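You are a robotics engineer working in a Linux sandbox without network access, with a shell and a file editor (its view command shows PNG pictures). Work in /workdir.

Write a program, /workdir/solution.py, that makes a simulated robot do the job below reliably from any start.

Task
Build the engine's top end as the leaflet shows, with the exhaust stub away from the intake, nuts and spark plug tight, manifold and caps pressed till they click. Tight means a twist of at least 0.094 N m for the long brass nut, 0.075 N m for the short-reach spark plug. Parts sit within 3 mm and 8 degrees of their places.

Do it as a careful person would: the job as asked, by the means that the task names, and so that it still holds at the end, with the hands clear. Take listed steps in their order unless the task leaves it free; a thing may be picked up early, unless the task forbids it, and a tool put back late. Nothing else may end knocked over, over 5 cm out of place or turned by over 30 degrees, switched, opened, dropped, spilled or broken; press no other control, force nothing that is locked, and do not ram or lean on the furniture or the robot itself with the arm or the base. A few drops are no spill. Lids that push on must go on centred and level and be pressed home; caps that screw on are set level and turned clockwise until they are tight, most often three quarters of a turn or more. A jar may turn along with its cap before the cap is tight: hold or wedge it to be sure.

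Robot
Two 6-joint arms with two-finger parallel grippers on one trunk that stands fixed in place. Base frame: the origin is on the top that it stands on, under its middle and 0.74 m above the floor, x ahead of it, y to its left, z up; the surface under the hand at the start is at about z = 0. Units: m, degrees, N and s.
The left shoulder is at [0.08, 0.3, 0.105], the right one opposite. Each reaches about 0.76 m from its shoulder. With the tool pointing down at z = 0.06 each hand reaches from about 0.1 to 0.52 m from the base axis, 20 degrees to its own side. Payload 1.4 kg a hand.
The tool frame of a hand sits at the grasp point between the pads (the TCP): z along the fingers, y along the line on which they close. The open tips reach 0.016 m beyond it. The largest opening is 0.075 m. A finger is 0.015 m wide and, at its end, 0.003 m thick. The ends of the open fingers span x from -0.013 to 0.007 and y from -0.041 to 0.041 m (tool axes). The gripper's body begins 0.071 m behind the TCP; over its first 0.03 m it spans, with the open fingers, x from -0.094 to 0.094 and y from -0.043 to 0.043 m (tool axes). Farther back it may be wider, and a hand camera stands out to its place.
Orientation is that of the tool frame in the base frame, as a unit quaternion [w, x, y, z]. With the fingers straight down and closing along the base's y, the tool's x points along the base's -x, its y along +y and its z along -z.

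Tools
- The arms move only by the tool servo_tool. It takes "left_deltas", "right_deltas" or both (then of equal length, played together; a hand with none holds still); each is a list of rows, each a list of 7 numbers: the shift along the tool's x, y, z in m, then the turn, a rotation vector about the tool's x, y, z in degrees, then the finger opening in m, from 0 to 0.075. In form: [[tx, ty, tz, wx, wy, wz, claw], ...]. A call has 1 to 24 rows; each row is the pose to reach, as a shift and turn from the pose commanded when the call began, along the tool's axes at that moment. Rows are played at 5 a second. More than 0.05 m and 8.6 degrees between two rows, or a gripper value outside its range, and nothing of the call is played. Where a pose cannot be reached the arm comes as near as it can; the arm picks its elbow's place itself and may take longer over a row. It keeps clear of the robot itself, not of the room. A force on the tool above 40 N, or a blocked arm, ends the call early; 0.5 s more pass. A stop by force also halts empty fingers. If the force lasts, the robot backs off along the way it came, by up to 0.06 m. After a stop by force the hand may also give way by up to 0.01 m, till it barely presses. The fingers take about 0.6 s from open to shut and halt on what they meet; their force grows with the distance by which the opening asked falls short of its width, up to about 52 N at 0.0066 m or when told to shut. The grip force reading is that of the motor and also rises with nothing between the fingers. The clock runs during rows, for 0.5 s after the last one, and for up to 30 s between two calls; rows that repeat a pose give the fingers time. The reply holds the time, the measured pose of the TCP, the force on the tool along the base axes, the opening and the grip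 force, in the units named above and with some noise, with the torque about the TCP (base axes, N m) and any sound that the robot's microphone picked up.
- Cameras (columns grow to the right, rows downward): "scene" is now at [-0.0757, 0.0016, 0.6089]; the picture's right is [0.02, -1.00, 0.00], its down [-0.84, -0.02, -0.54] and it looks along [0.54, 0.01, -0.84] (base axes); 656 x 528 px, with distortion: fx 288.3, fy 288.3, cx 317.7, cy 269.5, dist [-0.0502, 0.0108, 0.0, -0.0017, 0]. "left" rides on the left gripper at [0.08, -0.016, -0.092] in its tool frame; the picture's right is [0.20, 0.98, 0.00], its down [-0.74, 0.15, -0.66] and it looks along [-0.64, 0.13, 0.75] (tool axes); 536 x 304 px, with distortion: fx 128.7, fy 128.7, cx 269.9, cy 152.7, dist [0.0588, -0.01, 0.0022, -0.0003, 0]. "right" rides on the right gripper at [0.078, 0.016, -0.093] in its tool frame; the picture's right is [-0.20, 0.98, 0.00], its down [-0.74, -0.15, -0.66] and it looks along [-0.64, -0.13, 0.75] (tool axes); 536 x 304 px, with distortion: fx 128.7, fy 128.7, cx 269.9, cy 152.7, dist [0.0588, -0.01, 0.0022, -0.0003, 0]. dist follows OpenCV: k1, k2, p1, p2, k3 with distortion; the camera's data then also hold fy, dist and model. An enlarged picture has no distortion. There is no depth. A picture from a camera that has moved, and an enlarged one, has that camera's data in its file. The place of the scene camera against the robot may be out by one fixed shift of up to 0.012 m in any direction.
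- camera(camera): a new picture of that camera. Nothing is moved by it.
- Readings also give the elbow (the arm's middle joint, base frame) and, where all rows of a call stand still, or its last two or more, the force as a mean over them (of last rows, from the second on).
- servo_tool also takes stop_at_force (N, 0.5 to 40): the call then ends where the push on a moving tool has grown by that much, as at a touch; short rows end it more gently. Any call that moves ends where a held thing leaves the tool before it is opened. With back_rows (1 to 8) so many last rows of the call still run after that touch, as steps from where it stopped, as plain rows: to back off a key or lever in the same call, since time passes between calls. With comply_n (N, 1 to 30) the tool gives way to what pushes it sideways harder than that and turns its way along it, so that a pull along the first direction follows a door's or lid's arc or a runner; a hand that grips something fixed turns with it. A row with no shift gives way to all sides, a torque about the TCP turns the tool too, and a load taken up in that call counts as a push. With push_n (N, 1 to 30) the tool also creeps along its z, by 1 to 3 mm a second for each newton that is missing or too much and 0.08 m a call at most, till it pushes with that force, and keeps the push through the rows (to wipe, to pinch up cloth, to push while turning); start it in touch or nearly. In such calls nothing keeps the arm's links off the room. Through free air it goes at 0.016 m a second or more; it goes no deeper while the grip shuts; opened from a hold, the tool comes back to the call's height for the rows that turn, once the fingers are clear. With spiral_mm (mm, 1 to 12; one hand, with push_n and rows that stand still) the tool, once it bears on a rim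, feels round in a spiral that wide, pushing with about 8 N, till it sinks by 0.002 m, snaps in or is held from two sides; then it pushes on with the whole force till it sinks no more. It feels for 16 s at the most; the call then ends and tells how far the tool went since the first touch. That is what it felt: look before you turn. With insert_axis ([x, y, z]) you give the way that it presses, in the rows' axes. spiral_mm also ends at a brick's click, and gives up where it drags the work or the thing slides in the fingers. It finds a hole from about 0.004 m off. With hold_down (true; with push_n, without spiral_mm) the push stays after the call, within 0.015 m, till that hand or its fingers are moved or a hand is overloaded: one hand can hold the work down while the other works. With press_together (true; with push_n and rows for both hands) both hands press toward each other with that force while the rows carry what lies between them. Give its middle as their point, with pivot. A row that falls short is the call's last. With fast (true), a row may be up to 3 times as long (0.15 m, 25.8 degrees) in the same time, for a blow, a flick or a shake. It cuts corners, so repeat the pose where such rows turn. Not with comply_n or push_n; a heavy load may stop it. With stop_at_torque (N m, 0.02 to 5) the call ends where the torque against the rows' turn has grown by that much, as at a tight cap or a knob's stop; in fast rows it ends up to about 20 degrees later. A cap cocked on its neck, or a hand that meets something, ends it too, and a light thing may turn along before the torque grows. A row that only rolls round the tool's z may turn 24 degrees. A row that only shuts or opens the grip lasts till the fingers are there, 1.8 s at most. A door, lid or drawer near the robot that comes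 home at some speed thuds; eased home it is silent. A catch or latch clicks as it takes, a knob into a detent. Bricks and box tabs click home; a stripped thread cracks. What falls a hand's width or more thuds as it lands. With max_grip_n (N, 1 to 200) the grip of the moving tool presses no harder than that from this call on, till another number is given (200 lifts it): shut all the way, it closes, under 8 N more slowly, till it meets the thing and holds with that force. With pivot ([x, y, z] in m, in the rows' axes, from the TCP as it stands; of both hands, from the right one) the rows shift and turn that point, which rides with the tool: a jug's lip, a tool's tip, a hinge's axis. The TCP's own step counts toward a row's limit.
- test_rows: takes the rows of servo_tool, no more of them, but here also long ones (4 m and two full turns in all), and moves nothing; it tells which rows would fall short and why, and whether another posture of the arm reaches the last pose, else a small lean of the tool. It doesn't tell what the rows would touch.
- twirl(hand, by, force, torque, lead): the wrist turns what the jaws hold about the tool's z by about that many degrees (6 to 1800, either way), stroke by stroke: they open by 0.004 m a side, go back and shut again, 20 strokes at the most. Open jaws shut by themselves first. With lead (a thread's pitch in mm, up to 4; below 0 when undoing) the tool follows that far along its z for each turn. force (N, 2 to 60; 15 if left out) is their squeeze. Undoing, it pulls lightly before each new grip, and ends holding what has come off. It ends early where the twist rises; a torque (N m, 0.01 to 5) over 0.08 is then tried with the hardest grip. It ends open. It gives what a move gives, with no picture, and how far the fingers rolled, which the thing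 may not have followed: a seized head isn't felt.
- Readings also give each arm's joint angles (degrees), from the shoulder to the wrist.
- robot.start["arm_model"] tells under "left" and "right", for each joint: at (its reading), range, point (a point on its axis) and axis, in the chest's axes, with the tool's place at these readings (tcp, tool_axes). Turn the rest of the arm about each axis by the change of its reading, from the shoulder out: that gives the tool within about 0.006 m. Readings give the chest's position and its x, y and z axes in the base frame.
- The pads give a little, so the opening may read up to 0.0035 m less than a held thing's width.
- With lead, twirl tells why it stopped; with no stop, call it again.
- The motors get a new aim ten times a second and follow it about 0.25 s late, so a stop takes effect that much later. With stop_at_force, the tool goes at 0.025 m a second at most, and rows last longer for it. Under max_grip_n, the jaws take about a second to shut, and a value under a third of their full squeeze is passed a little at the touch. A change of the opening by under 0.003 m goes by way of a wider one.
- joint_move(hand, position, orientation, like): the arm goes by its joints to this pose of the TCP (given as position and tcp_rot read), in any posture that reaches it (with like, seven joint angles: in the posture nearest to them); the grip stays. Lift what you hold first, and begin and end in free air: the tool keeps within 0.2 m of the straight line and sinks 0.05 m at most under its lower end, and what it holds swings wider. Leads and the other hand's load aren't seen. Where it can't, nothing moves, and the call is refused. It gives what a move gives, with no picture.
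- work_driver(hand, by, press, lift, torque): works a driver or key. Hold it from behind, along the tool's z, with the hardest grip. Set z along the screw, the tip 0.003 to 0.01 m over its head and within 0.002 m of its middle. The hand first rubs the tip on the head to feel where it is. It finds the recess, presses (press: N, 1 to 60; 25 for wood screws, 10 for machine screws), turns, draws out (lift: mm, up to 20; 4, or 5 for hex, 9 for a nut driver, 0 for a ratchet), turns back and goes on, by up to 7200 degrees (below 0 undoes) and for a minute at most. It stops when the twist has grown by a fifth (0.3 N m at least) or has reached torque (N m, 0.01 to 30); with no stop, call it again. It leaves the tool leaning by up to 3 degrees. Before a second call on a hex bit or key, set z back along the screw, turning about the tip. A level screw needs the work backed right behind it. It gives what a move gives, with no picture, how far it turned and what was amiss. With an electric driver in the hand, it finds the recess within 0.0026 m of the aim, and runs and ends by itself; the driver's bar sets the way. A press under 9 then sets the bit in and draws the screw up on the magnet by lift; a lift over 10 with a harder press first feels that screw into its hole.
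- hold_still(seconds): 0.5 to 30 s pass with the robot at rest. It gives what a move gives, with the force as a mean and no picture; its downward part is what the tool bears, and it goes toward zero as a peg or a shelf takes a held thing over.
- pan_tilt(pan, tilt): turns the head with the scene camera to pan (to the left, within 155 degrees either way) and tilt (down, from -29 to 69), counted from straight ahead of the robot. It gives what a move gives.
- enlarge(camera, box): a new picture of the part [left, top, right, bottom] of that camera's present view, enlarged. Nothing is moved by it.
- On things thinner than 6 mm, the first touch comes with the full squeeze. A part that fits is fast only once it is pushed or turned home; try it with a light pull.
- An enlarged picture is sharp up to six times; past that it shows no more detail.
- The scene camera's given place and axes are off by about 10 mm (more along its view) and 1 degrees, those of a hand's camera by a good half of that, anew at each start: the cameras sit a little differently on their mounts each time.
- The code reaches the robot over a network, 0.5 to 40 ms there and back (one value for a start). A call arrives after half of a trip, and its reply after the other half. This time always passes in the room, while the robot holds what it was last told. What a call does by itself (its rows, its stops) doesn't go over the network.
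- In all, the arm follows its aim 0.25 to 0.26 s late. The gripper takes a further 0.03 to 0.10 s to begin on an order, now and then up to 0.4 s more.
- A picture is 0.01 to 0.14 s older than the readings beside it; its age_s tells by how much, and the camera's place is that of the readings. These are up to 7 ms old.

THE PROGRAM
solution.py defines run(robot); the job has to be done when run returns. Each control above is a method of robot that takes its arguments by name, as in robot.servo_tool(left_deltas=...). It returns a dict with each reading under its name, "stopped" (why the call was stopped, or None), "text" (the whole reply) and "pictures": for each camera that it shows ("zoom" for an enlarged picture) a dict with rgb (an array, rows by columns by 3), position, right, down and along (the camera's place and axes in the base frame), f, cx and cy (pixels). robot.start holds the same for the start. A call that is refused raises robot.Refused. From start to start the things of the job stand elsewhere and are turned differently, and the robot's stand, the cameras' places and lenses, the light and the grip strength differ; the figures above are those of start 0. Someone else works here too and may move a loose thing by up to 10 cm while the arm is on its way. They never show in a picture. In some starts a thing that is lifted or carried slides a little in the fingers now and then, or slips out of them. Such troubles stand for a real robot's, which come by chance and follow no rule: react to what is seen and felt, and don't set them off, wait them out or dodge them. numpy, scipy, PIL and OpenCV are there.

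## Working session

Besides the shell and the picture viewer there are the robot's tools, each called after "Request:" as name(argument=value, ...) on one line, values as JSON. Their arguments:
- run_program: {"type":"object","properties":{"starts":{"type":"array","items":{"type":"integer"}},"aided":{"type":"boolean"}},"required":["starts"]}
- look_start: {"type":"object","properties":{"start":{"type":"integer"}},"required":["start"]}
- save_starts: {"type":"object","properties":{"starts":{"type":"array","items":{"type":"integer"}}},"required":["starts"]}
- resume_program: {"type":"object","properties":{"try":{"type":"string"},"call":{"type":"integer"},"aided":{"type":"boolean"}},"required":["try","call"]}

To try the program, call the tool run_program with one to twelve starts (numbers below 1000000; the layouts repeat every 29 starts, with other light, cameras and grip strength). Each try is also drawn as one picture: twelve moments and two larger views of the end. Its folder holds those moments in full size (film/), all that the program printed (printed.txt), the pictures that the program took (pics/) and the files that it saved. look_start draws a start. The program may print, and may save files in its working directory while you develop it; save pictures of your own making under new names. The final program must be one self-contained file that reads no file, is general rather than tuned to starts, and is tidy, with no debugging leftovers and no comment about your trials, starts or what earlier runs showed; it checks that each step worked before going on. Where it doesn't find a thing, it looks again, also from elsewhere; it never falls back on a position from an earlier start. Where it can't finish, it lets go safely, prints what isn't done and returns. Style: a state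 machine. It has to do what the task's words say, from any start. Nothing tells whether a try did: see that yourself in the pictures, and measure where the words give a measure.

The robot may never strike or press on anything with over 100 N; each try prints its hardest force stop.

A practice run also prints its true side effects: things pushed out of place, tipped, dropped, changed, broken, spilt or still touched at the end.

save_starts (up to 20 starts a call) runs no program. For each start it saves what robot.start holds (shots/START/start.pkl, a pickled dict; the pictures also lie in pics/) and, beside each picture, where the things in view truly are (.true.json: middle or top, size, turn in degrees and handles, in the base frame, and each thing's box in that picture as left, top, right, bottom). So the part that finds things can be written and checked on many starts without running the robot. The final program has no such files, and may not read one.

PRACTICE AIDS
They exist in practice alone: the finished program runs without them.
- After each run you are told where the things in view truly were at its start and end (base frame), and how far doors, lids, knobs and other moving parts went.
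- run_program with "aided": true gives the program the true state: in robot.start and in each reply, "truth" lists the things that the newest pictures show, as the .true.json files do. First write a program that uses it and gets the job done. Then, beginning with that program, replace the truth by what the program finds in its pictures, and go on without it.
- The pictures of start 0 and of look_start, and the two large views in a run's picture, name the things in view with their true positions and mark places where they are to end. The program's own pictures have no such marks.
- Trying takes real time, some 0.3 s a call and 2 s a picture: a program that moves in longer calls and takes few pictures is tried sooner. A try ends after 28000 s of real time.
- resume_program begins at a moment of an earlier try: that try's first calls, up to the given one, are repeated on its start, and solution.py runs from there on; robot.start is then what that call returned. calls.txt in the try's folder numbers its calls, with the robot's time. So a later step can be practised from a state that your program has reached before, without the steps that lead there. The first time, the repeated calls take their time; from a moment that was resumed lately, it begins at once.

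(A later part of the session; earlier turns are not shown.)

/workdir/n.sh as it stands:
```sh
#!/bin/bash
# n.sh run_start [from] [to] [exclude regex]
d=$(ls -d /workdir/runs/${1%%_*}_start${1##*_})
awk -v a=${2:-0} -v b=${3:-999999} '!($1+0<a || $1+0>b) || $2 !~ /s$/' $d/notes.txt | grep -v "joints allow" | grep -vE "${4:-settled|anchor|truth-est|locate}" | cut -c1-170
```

Request:
run_program(starts=[1,3,4,11,16,17,18,19], aided=true)

```text
start 1: the program ran to its end; ended at 1617 s after 871 calls; force stops 0; side effects: none; picture: runs/030_start1/film.png
truly, at the start (base frame, m): hollow dowel middle [0.097, -0.169, 0.01], turned -7.0 degrees; hollow dowel middle [0.155, -0.052, 0.01], turned 164.0 degrees; green base gasket middle [0.207, 0.28, 0.018], turned -90.0 degrees; finned cylinder middle [0.374, -0.008, 0.028], turned 57.0 degrees; copper head gasket middle [0.236, 0.379, 0.017], turned -98.0 degrees; cylinder head middle [0.388, 0.195, 0.012], turned 138.0 degrees; thick head washer middle [0.295, 0.407, 0.019], turned -90.0 degrees; thick head washer middle [0.295, 0.359, 0.019], turned -90.0 degrees; thick head washer middle [0.295, 0.311, 0.019], turned -90.0 degrees; thick head washer middle [0.264, 0.302, 0.011], turned -85.0 degrees; reed valve middle [0.4, -0.125, 0.018], turned -4.0 degrees; long brass nut middle [0.285, -0.358, 0.009], turned -129.0 degrees; long brass nut middle [0.074, -0.029, 0.009], turned -171.0 degrees; long brass nut middle [0.211, -0.177, 0.018], turned -31.0 degrees; long brass nut middle [0.28, -0.138, 0.018], turned 103.0 degrees; short-reach spark plug middle [0.223, -0.121, 0.043], turned 155.0 degrees
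truly, at the end (base frame, m): green base gasket middle [0.26, 0.106, 0.085], turned -90.0 degrees; finned cylinder middle [0.26, 0.112, 0.113], turned -90.0 degrees; copper head gasket middle [0.26, 0.106, 0.142], turned -90.0 degrees; cylinder head middle [0.26, 0.104, 0.154], turned 90.0 degrees; thick head washer middle [0.28, 0.079, 0.168], turned 137.0 degrees; thick head washer middle [0.24, 0.131, 0.168], turned 150.0 degrees; thick head washer middle [0.28, 0.131, 0.168], turned 151.0 degrees; thick head washer middle [0.24, 0.079, 0.168], turned -112.0 degrees; long brass nut middle [0.24, 0.131, 0.178], turned -98.0 degrees; long brass nut middle [0.24, 0.079, 0.178], turned 70.0 degrees; long brass nut middle [0.28, 0.131, 0.178], turned 5.0 degrees; long brass nut middle [0.28, 0.079, 0.178], turned 135.0 degrees; short-reach spark plug middle [0.26, 0.104, 0.188], turned 163.0 degrees; orange suppressor cap middle [0.26, 0.104, 0.206], turned -15.0 degrees; intake manifold middle [0.26, 0.023, 0.091], turned -26.0 degrees; red dust cap middle [0.26, 0.023, 0.105], turned 6.0 degrees

start 3: the program ran to its end; ended at 1243 s after 657 calls; force stops 0; side effects: none; picture: runs/030_start3/film.png
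truly, at the start (base frame, m): hollow dowel middle [0.42, -0.215, 0.01], turned -136.0 degrees; hollow dowel middle [0.335, -0.146, 0.019], turned 105.0 degrees; green base gasket middle [0.257, 0.28, 0.018], turned -90.0 degrees; finned cylinder middle [0.437, 0.494, 0.028], turned 109.0 degrees; copper head gasket middle [0.258, 0.39, 0.018], turned -90.0 degrees; cylinder head middle [0.421, 0.178, 0.012], turned 53.0 degrees; thick head washer middle [0.346, 0.407, 0.019], turned -91.0 degrees; thick head washer middle [0.315, 0.36, 0.011], turned -91.0 degrees; thick head washer middle [0.316, 0.327, 0.011], turned -89.0 degrees; thick head washer middle [0.33, 0.289, 0.011], turned -88.0 degrees; reed valve middle [0.23, -0.053, 0.011], turned -179.0 degrees; long brass nut middle [0.464, -0.26, 0.009], turned -158.0 degrees; long brass nut middle [0.091, -0.158, 0.009], turned 13.0 degrees; long brass nut middle [0.184, 0.187, 0.009], turned -110.0 degrees; short-reach spark plug middle [0.412, -0.081, 0.034], turned -69.0 degrees; orange suppressor cap middle [0.087, -0.079, 0.022], turned 60.0 degrees
truly, at the end (base frame, m): green base gasket middle [0.311, 0.105, 0.085], turned -90.0 degrees; finned cylinder middle [0.31, 0.112, 0.113], turned -91.0 degrees; copper head gasket middle [0.31, 0.105, 0.142], turned -90.0 degrees; cylinder head middle [0.31, 0.105, 0.154], turned 89.0 degrees; thick head washer middle [0.33, 0.079, 0.168], turned 149.0 degrees; thick head washer middle [0.291, 0.079, 0.168], turned -140.0 degrees; thick head washer middle [0.29, 0.131, 0.168], turned -146.0 degrees; thick head washer middle [0.33, 0.132, 0.168], turned -100.0 degrees; reed valve middle [0.23, -0.053, 0.011], turned -179.0 degrees; long brass nut middle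 [0.29, 0.131, 0.178], turned -176.0 degrees; long brass nut middle [0.33, 0.131, 0.178], turned 91.0 degrees; long brass nut middle [0.119, -0.343, 0.009], turned -37.0 degrees; long brass nut middle [0.33, 0.079, 0.178], turned -137.0 degrees; short-reach spark plug middle [0.412, -0.081, 0.034], turned -69.0 degrees; orange suppressor cap middle [0.087, -0.079, 0.022], turned 60.0 degrees; intake manifold middle [0.439, 0.066, 0.017], turned -112.0 degrees
Not done (there is no way to grip the part): nut, spark plug, suppressor cap, reed valve, manifold, red cap

start 4: the program ran to its end; ended at 1614 s after 854 calls; force stops 0; side effects: none; picture: runs/030_start4/film.png
truly, at the start (base frame, m): hollow dowel middle [0.359, 0.063, 0.01], turned -73.0 degrees; green base gasket middle [0.207, 0.18, 0.018], turned -90.0 degrees; finned cylinder middle [-0.018, 0.126, 0.028], turned -169.0 degrees; copper head gasket middle [0.231, 0.287, 0.018], turned -94.0 degrees; cylinder head middle [0.368, 0.365, 0.012], turned 53.0 degrees; thick head washer middle [0.295, 0.307, 0.019], turned -90.0 degrees; thick head washer middle [0.295, 0.259, 0.019], turned -90.0 degrees; thick head washer middle [0.295, 0.211, 0.019], turned -90.0 degrees; thick head washer middle [0.281, 0.165, 0.011], turned -88.0 degrees; reed valve middle [0.034, -0.131, 0.011], turned -34.0 degrees; long brass nut middle [0.209, -0.169, 0.007], turned -175.0 degrees; long brass nut middle [0.386, -0.012, 0.009], turned 28.0 degrees; long brass nut middle [0.309, -0.151, 0.009], turned -49.0 degrees; long brass nut middle [0.194, -0.226, 0.018], turned -35.0 degrees; short-reach spark plug middle [0.13, 0.098, 0.034], turned 106.0 degrees; orange suppressor cap middle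 [0.386, -0.066, 0.022], turned 124.0 degrees
truly, at the end (base frame, m): hollow dowel middle [0.28, -0.021, 0.089], turned -92.0 degrees; green base gasket middle [0.26, 0.005, 0.085], turned -91.0 degrees; finned cylinder middle [0.26, 0.012, 0.113], turned -90.0 degrees; copper head gasket middle [0.261, 0.005, 0.142], turned 90.0 degrees; cylinder head middle [0.261, 0.005, 0.154], turned -90.0 degrees; thick head washer middle [0.281, 0.031, 0.168], turned 135.0 degrees; thick head washer middle [0.241, 0.031, 0.168], turned -44.0 degrees; thick head washer middle [0.281, -0.021, 0.168], turned -60.0 degrees; thick head washer middle [0.24, -0.021, 0.168], turned -132.0 degrees; long brass nut middle [0.24, -0.021, 0.178], turned -161.0 degrees; long brass nut middle [0.24, 0.031, 0.178], turned -53.0 degrees; long brass nut middle [0.28, -0.021, 0.178], turned -70.0 degrees; long brass nut middle [0.28, 0.031, 0.178], turned -1.0 degrees; short-reach spark plug middle [0.261, 0.005, 0.188], turned 75.0 degrees; orange suppressor cap middle [0.261, 0.005, 0.206], turned 139.0 degrees; intake manifold middle [0.26, -0.077, 0.091], turned -141.0 degrees

start 11: the program ran to its end; ended at 342 s after 234 calls; force stops 0; side effects: none; picture: runs/030_start11/film.png
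truly, at the start (base frame, m): hollow dowel middle [0.21, 0.114, 0.01], turned 129.0 degrees; hollow dowel middle [0.341, -0.27, 0.019], turned 29.0 degrees; green base gasket middle [0.257, 0.23, 0.018], turned -90.0 degrees; finned cylinder middle [0.389, 0.436, 0.028], turned 8.0 degrees; copper head gasket middle [0.284, 0.333, 0.018], turned -86.0 degrees; cylinder head middle [0.523, 0.38, 0.012], turned 65.0 degrees; thick head washer middle [0.345, 0.357, 0.019], turned -90.0 degrees; thick head washer middle [0.345, 0.309, 0.019], turned -90.0 degrees; thick head washer middle [0.332, 0.25, 0.011], turned -86.0 degrees; thick head washer middle [0.345, 0.213, 0.019], turned -90.0 degrees; reed valve middle [0.37, -0.059, 0.026], turned 36.0 degrees; long brass nut middle [0.198, 0.021, 0.009], turned -107.0 degrees; long brass nut middle [0.448, -0.25, 0.009], turned 82.0 degrees; long brass nut middle [0.162, -0.12, 0.009], turned 167.0 degrees; short-reach spark plug middle [0.423, 0.02, 0.034], turned 82.0 degrees; orange suppressor cap middle [0.427, -0.032, 0.022], turned 78.0 degrees
truly, at the end (base frame, m): hollow dowel middle [0.29, 0.081, 0.089], turned 83.0 degrees; green base gasket middle [0.309, 0.057, 0.099], turned -90.0 degrees; finned cylinder middle [0.389, 0.436, 0.028], turned 8.0 degrees; copper head gasket middle [0.284, 0.333, 0.018], turned -86.0 degrees; cylinder head middle [0.523, 0.38, 0.012], turned 65.0 degrees; thick head washer middle [0.345, 0.357, 0.019], turned -90.0 degrees; thick head washer middle [0.345, 0.309, 0.019], turned -90.0 degrees; thick head washer middle [0.332, 0.25, 0.011], turned -86.0 degrees; thick head washer middle [0.345, 0.213, 0.019], turned -90.0 degrees; reed valve middle [0.37, -0.059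, 0.026], turned 36.0 degrees; long brass nut middle [0.126, -0.366, 0.009], turned 93.0 degrees; long brass nut middle [0.198, 0.021, 0.009], turned -107.0 degrees; long brass nut middle [0.448, -0.25, 0.009], turned 82.0 degrees; long brass nut middle [0.162, -0.12, 0.009], turned 167.0 degrees; short-reach spark plug middle [0.423, 0.02, 0.034], turned 82.0 degrees; orange suppressor cap middle [0.427, -0.032, 0.022], turned 78.0 degrees
Not done (the part isn't home): base gasket, cylinder, head gasket, head, washer, washer, washer, washer, nut, nut, nut, nut, spark plug, suppressor cap, reed valve, manifold, red cap

start 16: the program ran to its end; ended at 2018 s after 1023 calls; force stops 0; side effects: none; picture: runs/030_start16/film.png
truly, at the start (base frame, m): hollow dowel middle [0.125, -0.436, 0.01], turned 116.0 degrees; hollow dowel middle [0.475, -0.11, 0.01], turned 11.0 degrees; green base gasket middle [0.266, 0.141, 0.018], turned -88.0 degrees; finned cylinder middle [0.457, -0.015, 0.028], turned 109.0 degrees; copper head gasket middle [0.258, 0.24, 0.018], turned -90.0 degrees; cylinder head middle [0.435, 0.124, 0.012], turned -149.0 degrees; thick head washer middle [0.345, 0.257, 0.019], turned -90.0 degrees; thick head washer middle [0.332, 0.195, 0.011], turned -94.0 degrees; thick head washer middle [0.345, 0.161, 0.019], turned -90.0 degrees; thick head washer middle [0.345, 0.113, 0.019], turned -90.0 degrees; reed valve middle [0.113, -0.175, 0.018], turned -137.0 degrees; long brass nut middle [0.38, -0.177, 0.007], turned -151.0 degrees; long brass nut middle [0.187, -0.055, 0.009], turned -160.0 degrees; long brass nut middle [0.19, -0.111, 0.009], turned 20.0 degrees; long brass nut middle [0.264, -0.271, 0.018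], turned -133.0 degrees; short-reach spark plug middle [0.303, 0.058, 0.012], turned 119.0 degrees
truly, at the end (base frame, m): green base gasket middle [0.31, -0.046, 0.085], turned -90.0 degrees; finned cylinder middle [0.31, -0.038, 0.113], turned -90.0 degrees; copper head gasket middle [0.31, -0.045, 0.142], turned -90.0 degrees; cylinder head middle [0.31, -0.046, 0.154], turned 90.0 degrees; thick head washer middle [0.33, -0.072, 0.168], turned 2.0 degrees; thick head washer middle [0.29, -0.071, 0.168], turned -126.0 degrees; thick head washer middle [0.29, -0.019, 0.168], turned -58.0 degrees; thick head washer middle [0.33, -0.019, 0.168], turned -50.0 degrees; long brass nut middle [0.29, -0.071, 0.178], turned -34.0 degrees; long brass nut middle [0.33, -0.071, 0.178], turned -179.0 degrees; long brass nut middle [0.29, -0.019, 0.178], turned -2.0 degrees; long brass nut middle [0.33, -0.019, 0.178], turned -66.0 degrees; short-reach spark plug middle [0.31, -0.046, 0.188], turned -179.0 degrees; orange suppressor cap middle [0.31, -0.046, 0.206], turned -97.0 degrees; intake manifold middle [0.31, -0.127, 0.091], turned -45.0 degrees; red dust cap middle [0.31, -0.127, 0.105], turned 31.0 degrees

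start 17: the program ran to its end; ended at 1563 s after 881 calls; force stops 0; side effects: none; picture: runs/030_start17/film.png
truly, at the start (base frame, m): hollow dowel middle [0.317, -0.264, 0.019], turned -15.0 degrees; hollow dowel middle [0.453, -0.249, 0.01], turned -53.0 degrees; green base gasket middle [0.266, 0.234, 0.018], turned -92.0 degrees; finned cylinder middle [0.02, 0.122, 0.028], turned -40.0 degrees; copper head gasket middle [0.266, 0.333, 0.018], turned -96.0 degrees; cylinder head middle [0.412, 0.474, 0.012], turned 71.0 degrees; thick head washer middle [0.345, 0.357, 0.019], turned -90.0 degrees; thick head washer middle [0.345, 0.309, 0.019], turned -90.0 degrees; thick head washer middle [0.329, 0.249, 0.011], turned -94.0 degrees; thick head washer middle [0.331, 0.198, 0.011], turned -89.0 degrees; reed valve middle [0.342, -0.194, 0.027], turned -51.0 degrees; long brass nut middle [0.227, -0.099, 0.009], turned 0.0 degrees; long brass nut middle [0.365, -0.107, 0.009], turned 48.0 degrees; long brass nut middle [0.391, -0.053, 0.007], turned -97.0 degrees; long brass nut middle [0.255, -0.175, 0.018], turned -56.0 degrees; short-reach spark plug middle [0.489, -0.324, 0.034], turned -11.0 degrees
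truly, at the end (base frame, m): green base gasket middle [0.31, 0.055, 0.085], turned -90.0 degrees; finned cylinder middle [0.311, 0.063, 0.113], turned -90.0 degrees; copper head gasket middle [0.31, 0.055, 0.142], turned 90.0 degrees; cylinder head middle [0.31, 0.055, 0.154], turned -91.0 degrees; thick head washer middle [0.33, 0.029, 0.168], turned 134.0 degrees; thick head washer middle [0.29, 0.081, 0.168], turned -50.0 degrees; thick head washer middle [0.33, 0.081, 0.168], turned -173.0 degrees; thick head washer middle [0.291, 0.029, 0.168], turned -114.0 degrees; long brass nut middle [0.33, 0.029, 0.178], turned 19.0 degrees; long brass nut middle [0.29, 0.081, 0.178], turned 20.0 degrees; long brass nut middle [0.29, 0.029, 0.178], turned 143.0 degrees; long brass nut middle [0.33, 0.081, 0.178], turned -59.0 degrees; short-reach spark plug middle [0.31, 0.055, 0.188], turned 15.0 degrees; orange suppressor cap middle [0.31, 0.055, 0.206], turned -127.0 degrees; intake manifold middle [0.31, -0.027, 0.091], turned -131.0 degrees; red dust cap middle [0.31, -0.027, 0.105], turned -100.0 degrees

start 18: the program ran to its end; ended at 1823 s after 919 calls; force stops 0; side effects: none; picture: runs/030_start18/film.png
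truly, at the start (base frame, m): hollow dowel middle [0.434, -0.299, 0.01], turned -85.0 degrees; hollow dowel middle [0.148, -0.292, 0.01], turned -168.0 degrees; green base gasket middle [0.268, 0.14, 0.018], turned -88.0 degrees; finned cylinder middle [0.456, 0.009, 0.028], turned -41.0 degrees; copper head gasket middle [0.269, 0.236, 0.018], turned -93.0 degrees; cylinder head middle [0.51, 0.335, 0.012], turned -146.0 degrees; thick head washer middle [0.331, 0.258, 0.011], turned -91.0 degrees; thick head washer middle [0.345, 0.225, 0.019], turned -91.0 degrees; thick head washer middle [0.329, 0.157, 0.011], turned -91.0 degrees; thick head washer middle [0.331, 0.122, 0.011], turned -89.0 degrees; reed valve middle [0.459, -0.091, 0.018], turned -87.0 degrees; long brass nut middle [0.506, -0.132, 0.009], turned -21.0 degrees; long brass nut middle [0.489, -0.189, 0.009], turned -49.0 degrees; long brass nut middle [0.413, -0.123, 0.009], turned 5.0 degrees; long brass nut middle [0.446, -0.214, 0.009], turned -103.0 degrees; short-reach spark plug middle [0.268, -0.09, 0.042], turned 53.0 degrees
truly, at the end (base frame, m): green base gasket middle [0.31, -0.045, 0.085], turned -91.0 degrees; finned cylinder middle [0.31, -0.038, 0.113], turned -90.0 degrees; copper head gasket middle [0.31, -0.045, 0.142], turned -90.0 degrees; cylinder head middle [0.31, -0.045, 0.154], turned 90.0 degrees; thick head washer middle [0.33, -0.019, 0.168], turned -158.0 degrees; thick head washer middle [0.33, -0.071, 0.168], turned -61.0 degrees; thick head washer middle [0.29, -0.019, 0.168], turned -134.0 degrees; thick head washer middle [0.29, -0.071, 0.168], turned -65.0 degrees; reed valve middle [0.322, -0.12, 0.091], turned -117.0 degrees; long brass nut middle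 [0.33, -0.019, 0.178], turned -11.0 degrees; long brass nut middle [0.29, -0.071, 0.178], turned -73.0 degrees; long brass nut middle [0.33, -0.071, 0.178], turned -2.0 degrees; long brass nut middle [0.29, -0.019, 0.178], turned -105.0 degrees; short-reach spark plug middle [0.31, -0.045, 0.188], turned -105.0 degrees; orange suppressor cap middle [0.31, -0.045, 0.206], turned -179.0 degrees; intake manifold middle [0.214, -0.207, 0.017], turned 137.0 degrees
 os.path.exists('/workdir/STOP'): raise TimeoutError('dev limit')
                                                                              ^^^^^^^^^^^^^^^^^^^^^^^^^^^^^^^
TimeoutError: dev limit

start 19: the program ran to its end; ended at 1496 s after 811 calls; force stops 0; side effects: none; picture: runs/030_start19/film.png
truly, at the start (base frame, m): hollow dowel middle [0.251, -0.176, 0.019], turned 146.0 degrees; hollow dowel middle [0.378, -0.406, 0.01], turned -143.0 degrees; green base gasket middle [0.274, 0.239, 0.018], turned -92.0 degrees; finned cylinder middle [0.444, 0.226, 0.028], turned -41.0 degrees; copper head gasket middle [0.258, 0.34, 0.018], turned -90.0 degrees; cylinder head middle [0.466, 0.34, 0.012], turned 96.0 degrees; thick head washer middle [0.332, 0.351, 0.011], turned -88.0 degrees; thick head washer middle [0.345, 0.309, 0.019], turned -90.0 degrees; thick head washer middle [0.345, 0.261, 0.019], turned -90.0 degrees; thick head washer middle [0.332, 0.223, 0.011], turned -85.0 degrees; reed valve middle [0.435, -0.151, 0.018], turned -64.0 degrees; long brass nut middle [0.458, 0.022, 0.009], turned 127.0 degrees; long brass nut middle [0.41, 0.016, 0.009], turned 54.0 degrees; long brass nut middle [0.448, -0.073, 0.009], turned -94.0 degrees; long brass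 nut middle [0.164, -0.127, 0.009], turned 152.0 degrees; short-reach spark plug middle [0.188, -0.078, 0.034], turned -101.0 degrees
truly, at the end (base frame, m): green base gasket middle [0.309, 0.056, 0.085], turned -90.0 degrees; finned cylinder middle [0.309, 0.062, 0.113], turned -90.0 degrees; copper head gasket middle [0.311, 0.055, 0.142], turned 90.0 degrees; cylinder head middle [0.31, 0.055, 0.154], turned -91.0 degrees; thick head washer middle [0.33, 0.081, 0.168], turned -135.0 degrees; thick head washer middle [0.29, 0.081, 0.168], turned 132.0 degrees; thick head washer middle [0.331, 0.029, 0.168], turned -54.0 degrees; thick head washer middle [0.29, 0.03, 0.168], turned -129.0 degrees; long brass nut middle [0.33, 0.029, 0.178], turned 146.0 degrees; long brass nut middle [0.29, 0.081, 0.178], turned 89.0 degrees; long brass nut middle [0.29, 0.029, 0.178], turned -177.0 degrees; long brass nut middle [0.33, 0.081, 0.178], turned -156.0 degrees; short-reach spark plug middle [0.31, 0.055, 0.188], turned -81.0 degrees; orange suppressor cap middle [0.31, 0.055, 0.206], turned -77.0 degrees; intake manifold middle [0.31, -0.027, 0.091], turned 101.0 degrees; red dust cap middle [0.31, -0.027, 0.105], turned -135.0 degrees
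```

```bash
cd /workdir; cat sm.sh v.sh; ./sm.sh 030; for s in 1 3 4 11 16 17 18 19; do echo "--- $s"; grep -E "SETBACK|!!" runs/030_start$s/notes.txt | grep -v snap | cut -c1-140 | head -24; done
```

```text
#!/bin/bash
# one line per try of a run: times of fitted parts and setbacks
for d in /workdir/runs/$1_start*; do echo -n "${d##*start}: "; grep -E "FITTED|SETBACK|Error|== (REGRIP|SET_DOWN|PEER|SURVEY|FINISH)|crack|thud|pop" $d/notes.txt | sed -E 's/^([0-9]+) ([0-9]+)s FITTED (\w).*/\3\2/; s/^([0-9]+) [0-9]+s SETBACK (the )?(.{0,34}).*/[\1 \3]/; s/^([0-9]+) [0-9]+s == (\w+).*/<\1 \2>/; s/^([0-9]+) .*(crack|thud|pop).*/{\1 \2}/' | cut -c1-70 | tail -n +2 | tr '\n' ' '; tail -1 $d/log.txt | grep -o "wall.*"; done
#!/bin/bash
# v.sh run_start from to  (from may be Fn = after n-th FITTED)
d=/workdir/runs/${1%%_*}_start${1##*_}; a=${2:-0}; b=${3:-99999}
[[ $a == F* ]] && a=$(( $(grep FITTED $d/notes.txt | sed -n ${a#F}p | cut -d' ' -f1) + 1 ))
[[ $b == F* ]] && b=$(grep FITTED $d/notes.txt | sed -n ${b#F}p | cut -d' ' -f1)
/workdir/n.sh $1 $a ${b:-99999} "settled|anchor|locate|== (SEARCH|ALIGN|LAY|RELEASE|CHECK|CHOOSE|APPROACH|TAKE|OFFER|SLIDE|RECOVER)|looked|tested.*every|lower 0|^ |^$|^Trace${4:+|$4}" | sed 's/ [0-9]*s / /; s/   truth-est/  T/' | cut -c1-140 | uniq
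1: d154 d208 b244 <176 SET_DOWN> c306 h335 h364 w407 w455 w494 w529 n668 n814 n956 n1087 [611 part isn't where it was seen] <611 SURVEY> s1448 [751 a pose is out of reach] s1505 r1550 m1581 r1609 <868 FINISH> wall 2937 cpu 293
11: d144 d210 <152 SET_DOWN> <191 REGRIP> [193 fingers missed the part] <197 REGRIP> [200 fingers missed the part] <204 REGRIP> [207 fingers missed the part] <211 REGRIP> [214 fingers missed the part] <218 REGRIP> [221 fingers missed the part] <225 REGRIP> [228 fingers missed the part] <232 FINISH> wall 731 cpu 73
16: d232 [126 part isn't where it was seen] <126 SURVEY> d442 b493 [262 part isn't where it was seen] <262 SURVEY> <329 SET_DOWN> c698 h737 h771 w847 w898 w944 w1007 n1143 n1268 n1400 n1532 <810 SET_DOWN> s1843 s1889 r1936 m1978 r2011 <1021 FINISH> wall 3823 cpu 520
17: d181 d232 b276 c310 h347 h378 w436 w504 w599 w664 n804 n940 n1085 <617 SET_DOWN> n1251 s1352 s1392 [760 part isn't where it was seen] <760 SURVEY> r1462 m1518 r1556 <879 FINISH> wall 3355 cpu 295
18: d106 d149 b194 [159 stopped in row 3 (left hand): the ] <160 SURVEY> c250 h279 h309 w370 [298 fingers missed the part] w518 w586 w667 n790 n925 n1055 n1178 <619 SET_DOWN> <635 SET_DOWN> s1364 s1413 [765 part isn't on the engine] <765 SURVEY> [783 part isn't where it was seen] <783 SURVEY> [800 part isn't where it was seen] <800 SURVEY> [817 part isn't where it was seen] <817 SURVEY> [834 part isn't where it was seen] <834 SURVEY> [851 part isn't where it was seen] <852 SURVEY> [869 part isn't where it was seen] <870 SURVEY> [887 part isn't where it was seen] <888 SURVEY> [905 part isn't where it was seen] <906 SURVEY>     if time.time() - DEV.wall > DEV.limit or os.path.exists('/workdir/ TimeoutError: dev limit wall 3848 cpu 662
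19: d136 d173 b224 c263 h299 h335 w396 <293 SET_DOWN> w524 w597 w662 n786 n912 [500 arm didn't get where it was sent] n1052 n1190 s1295 <667 SET_DOWN> s1372 r1408 m1447 r1488 <809 FINISH> wall 3094 cpu 324
3: d174 d225 b263 c306 h330 [230 a finger landed on something] h374 w434 w489 w560 [354 part isn't where it was seen] <354 SURVEY> [372 part isn't where it was seen] <372 SURVEY> w629 n753 n909 n1044 [589 part isn't where it was seen] <590 SURVEY> <620 PEER> <628 PEER> <636 PEER> <638 PEER> <640 PEER> <642 PEER> <644 PEER> <646 PEER> <648 PEER> <650 PEER> <652 PEER> <654 PEER> <656 FINISH> wall 2328 cpu 355
4: d150 <105 SET_DOWN> d302 b342 [193 stopped in row 3 (left hand): the ] <194 SURVEY> c424 h458 h487 w538 w587 w628 w696 n839 n991 n1129 [641 stopped in row 2 (right hand): the] <646 REGRIP> n1345 s1453 s1488 r1518 m1561 r1606 <852 FINISH> wall 3284 cpu 337
--- 1
611 1112s SETBACK the part isn't where it was seen
751 1463s !! {'right hand out of reach, approached as far as the arm can': "row 1 (row 1: the arm would meet the robot's body; short by 0.00
751 1463s SETBACK a pose is out of reach
--- 3
230 338s SETBACK a finger landed on something
354 574s SETBACK the part isn't where it was seen
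372 589s SETBACK the part isn't where it was seen
589 1056s SETBACK the part isn't where it was seen
--- 4
192 358s !! {'stopped': 'stopped in row 3 (left hand): the held thing left the tool; the commanded pose is now the measured one'}
193 359s SETBACK stopped in row 3 (left hand): the held thing left the tool; the commanded pose is now the measured one
640 1280s !! {'stopped': 'stopped in row 2 (right hand): the held thing left the tool; the commanded pose is now the measured one'}
641 1281s SETBACK stopped in row 2 (right hand): the held thing left the tool; the commanded pose is now the measured one
--- 11
193 288s SETBACK the fingers missed the part
200 296s SETBACK the fingers missed the part
207 305s SETBACK the fingers missed the part
214 314s SETBACK the fingers missed the part
221 323s SETBACK the fingers missed the part
228 332s SETBACK the fingers missed the part
--- 16
126 243s SETBACK the part isn't where it was seen
262 507s SETBACK the part isn't where it was seen
--- 17
760 1403s SETBACK the part isn't where it was seen
--- 18
158 205s !! {'stopped': 'stopped in row 3 (left hand): the held thing left the tool; the commanded pose is now the measured one'}
159 206s SETBACK stopped in row 3 (left hand): the held thing left the tool; the commanded pose is now the measured one
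298 460s SETBACK the fingers missed the part
765 1473s SETBACK the part isn't on the engine
783 1515s SETBACK the part isn't where it was seen
800 1555s SETBACK the part isn't where it was seen
817 1598s SETBACK the part isn't where it was seen
834 1643s SETBACK the part isn't where it was seen
851 1686s SETBACK the part isn't where it was seen
869 1730s SETBACK the part isn't where it was seen
887 1774s SETBACK the part isn't where it was seen
905 1817s SETBACK the part isn't where it was seen
--- 19
500 926s SETBACK the arm didn't get where it was sent
```

```bash
cd /workdir && ./v.sh 030_11 F2 205; echo; ./v.sh 030_18 F16 800; echo; ./v.sh 030_3 F13 642
```

```text
143 refind base gasket 0.76 [-0.35 0.67 0.56] z 17.62 tilt 0.25 unrest 0.77
143   T [-0.48 -0.79 -0.12] z [17.0 18.0] tilt 0 yaw -90.00
143 plan 3.97 left 30 spare 14 shallow 0 slide 1 lift 1.7 bite 3.1 tips 27.8 True [-52.7 176.2 18.3] None
146 refind base gasket 0.79 [0.26 -0.64 0.67] z 18.03 tilt 0.60 unrest 1.40
146   T [-0.77 -0.12 -0.80] z [17.0 18.0] tilt 0 yaw -90.00
146 plan 4.09 left 30 spare 14 shallow 0 slide 1 lift 1.3 bite 3.5 tips 27.5 True [-52.4 175.5 19.0] None
150 closed 57.30 [0.47 0.94 0.08 0.50 -0.30 -0.12]
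152 placing inf 90.00 0.00 (0, 0)
152 == SET_DOWN base gasket
159 plan 5.06 left 35 spare 14 shallow 0 slide 1 lift -0.2 bite 4.9 tips 26.7 True [-51.8 176.0 21.2] None
161 refind base gasket 0.78 [0.60 0.92 -2.32] z 17.90 tilt 0.79 unrest 1.31
161   T [0.00 -0.54 -0.74] z [17.0 18.0] tilt 0 yaw -90.00
161 plan 5.13 left -40 spare 14 shallow 0 slide -1 lift -1.2 bite 3.2 tips 26.3 True [-51.2 176.9 18.9] None
164 refind base gasket 0.77 [-0.52 0.71 -0.67] z 17.60 tilt 0.20 unrest 0.72
164   T [0.50 -1.23 -0.07] z [17.0 18.0] tilt 0 yaw -90.00
164 plan 5.08 left -40 spare 14 shallow 0 slide -1 lift -1.1 bite 3.1 tips 26.9 True [-51.7 177.6 18.2] None
168 closed 57.00 [-0.25 0.12 -1.62 0.34 0.14 0.08]
170 placing 5.83 90.00 23 (0, 0)
177 inspect 0.61 [0.54 0.29 0.60] [0.05 -0.12 0.35 0.23 0.09 -0.03]
177   T [0.25 0.41 -0.21] z [185.0 187.0] tilt 0 yaw -90.00
177 placing 5.84 90.00 23 (0, 0)
178 == ENTER base gasket
179 peck [-0.89 -0.20 88.2 0.25 0.46 0.02] sunk 5.79
186 lower 2 [-1.27 3.02 16.6 1.17 0.61 0.31]
186 released [-1.27 3.02 16.6 1.17 0.61 0.31]
191 check base gasket 0.59 [0.64 0.60 0.61] [-0.63 1.84 14.3 -0.08 -0.30 -0.18] home 0.41
191   T [-0.62 0.60 0.37] z [98.0 99.0] tilt 0 yaw -90.00
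191 == REGRIP base gasket
193 SETBACK the fingers missed the part
197 check base gasket 0.56 [0.59 0.60 0.60] [-0.71 1.82 14.4 -0.24 -0.20 -0.21] home 0.43
197   T [-0.53 0.64 0.30] z [98.0 99.0] tilt 0 yaw -90.00
197 == REGRIP base gasket
200 SETBACK the fingers missed the part
204 check base gasket 0.56 [0.59 0.59 0.61] [-0.74 1.82 14.3 -0.17 -0.17 -0.24] home 0.43
204   T [-0.49 0.64 0.30] z [98.0 99.0] tilt 0 yaw -90.00
204 == REGRIP base gasket

732 refind reed valve 0.68 [0.62 1.84 -1.55] z -1.63 tilt 0.54 unrest 1.63
732   T [-1.56 -1.25 2.20] z [0.00 35.0] tilt 0 yaw -87.00
732 plan 4.21 right -25 spare 14 shallow 0 slide 0 lift -24.2 bite 4.9 tips 40.0 False [150.2 -44.3 15.9] None
738 closed 19.40 [0.95 -0.19 2.66 -0.15 -0.32 -0.25]
740 placing 0.59 0.00 0 (0, 0)
745 inspect 0.50 [0.49 0.00 0.49] [-0.47 0.42 -2.28 -0.67 0.48 0.17]
745   T [-0.28 0.72 -0.38] z [87.0 124.0] tilt 2 yaw -84.00
745 placing 0.64 0.00 0 (0, 0)
748 == ENTER reed valve
749 peck [1.64 0.61 18.8 -0.34 -0.03 -0.27] sunk 1.21
750 stir [-0.44 -1.32 14.1 -0.89 1.08 -0.23] sunk 5.95
752 lower 1 [2.57 1.40 13.5 -0.04 0.21 -0.15]
753 lower 2 [0.47 0.05 13.1 -0.45 0.37 -0.24]
754 lower 3 [2.39 1.51 13.5 -0.26 -0.04 -0.29]
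755 lower 4 [0.71 0.52 12.6 -0.32 0.76 -0.26]
755 released [0.71 0.52 12.6 -0.32 0.76 -0.26]
760 check reed valve 0.18 [0.15 0.00 0.19] [-0.61 -0.03 -0.66 -0.30 0.05 0.32] home 0.18
760   T [12.3 7.44 14.8] z [65.0 116.0] tilt 51 yaw -117.00
765 check reed valve 0.20 [0.15 0.00 0.23] [-0.15 0.17 -0.92 -0.54 0.46 -0.29] home 0.20
765   T [11.7 7.18 15.0] z [65.0 116.0] tilt 51 yaw -117.00
765 SETBACK the part isn't on the engine
765 == SURVEY reed valve
779 found reed valve 0.64 [81.8 -95.3 11.9] 151.39 56.65
779 plan 14.98 right 75 spare 14 shallow 0 slide -1 lift -2.7 bite 4.1 tips 3.8 False [81.8 -95.3 11.9] 54.00
781 refind reed valve 0.09 [-0.94 1.16 -0.20] z -0.38 tilt 57.27 unrest 0.85
781   T [-69.2 19.7 79.4] z [65.0 116.0] tilt 51 yaw -117.00
783 refind reed valve 0.24 [3.80 -33.7 7.29] z 1.31 tilt 177.93 unrest 1.56
783   T [-73.9 54.6 71.9] z [65.0 116.0] tilt 51 yaw -117.00
783 SETBACK the part isn't where it was seen
783 == SURVEY reed valve
796 found reed valve 0.65 [81.1 -95.9 11.9] 148.78 56.07
796 plan 23.76 right 75 spare 9 shallow 0 slide -1 lift -2.8 bite 4.1 tips 2.9 False [81.1 -95.9 11.9] 54.00
798 refind reed valve 0.09 [-0.72 1.11 6.77] z 6.54 tilt 57.53 unrest 8.16
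798   T [-68.8 20.3 72.4] z [65.0 116.0] tilt 51 yaw -117.00
800 refind reed valve 0.22 [-31.1 -11.0 3.32] z 3.01 tilt 51.35 unrest 5.17
800   T [-38.4 32.5 75.9] z [65.0 116.0] tilt 51 yaw -117.00
800 SETBACK the part isn't where it was seen
800 == SURVEY reed valve
TimeoutError: dev limit

587 refind nut 0.23 [0.88 0.23 -0.59] z -0.79 tilt 1.42 unrest 0.79
587   T [-288.5 178.5 169.5] z [169.0 187.0] tilt 0 yaw -137.00
589 refind nut 0.23 [-12.3 2.87 9.24] z 9.04 tilt 1.49 unrest 7.84
589   T [-275.4 175.9 159.6] z [169.0 187.0] tilt 0 yaw -137.00
589 SETBACK the part isn't where it was seen
590 == SURVEY nut
614 found nut 0.71 [-187.2 -447.2 9.02] 51.11 0.06
614 == DRAG nut
616 refind nut 0.74 [-0.51 -0.26 2.02] z 1.60 tilt 3.49 unrest 1.94
616   T [-0.24 2.78 -2.18] z [0.00 18.0] tilt 0 yaw -38.00
619 dragged [-6.89 -23.4 19.6 5.32 0.10 -0.90] [-6.24 -31.4 0.00]
620 == PEER nut
622 found nut 0.68 [-189.0 -448.9 9.05] 52.18 0.04
622 == DRAG nut
624 refind nut 0.73 [-0.03 -0.38 2.01] z 1.63 tilt 3.37 unrest 1.97
624   T [-0.92 2.68 -2.20] z [0.00 18.0] tilt 0 yaw -38.00
627 dragged [-6.75 -23.5 19.3 5.23 0.06 -1.15] [-6.24 -31.4 0.00]
628 == PEER nut
630 found nut 0.68 [-189.0 -448.9 9.03] 51.85 0.06
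630 == DRAG nut
632 refind nut 0.74 [-0.51 -0.36 1.75] z 1.35 tilt 3.50 unrest 1.70
632   T [-0.42 2.57 -1.93] z [0.00 18.0] tilt 0 yaw -38.00
635 dragged [-6.26 -22.0 19.2 5.63 -0.21 -1.19] [-6.24 -31.4 0.00]
636 == PEER nut
638 found nut 0.69 [-190.3 -450.1 9.05] 52.80 0.03
638 == PEER nut
640 found nut 0.70 [-190.3 -450.0 9.05] 52.73 0.07
640 == PEER nut
642 found nut 0.68 [-190.3 -450.0 9.05] 52.77 0.08
642 == PEER nut
```

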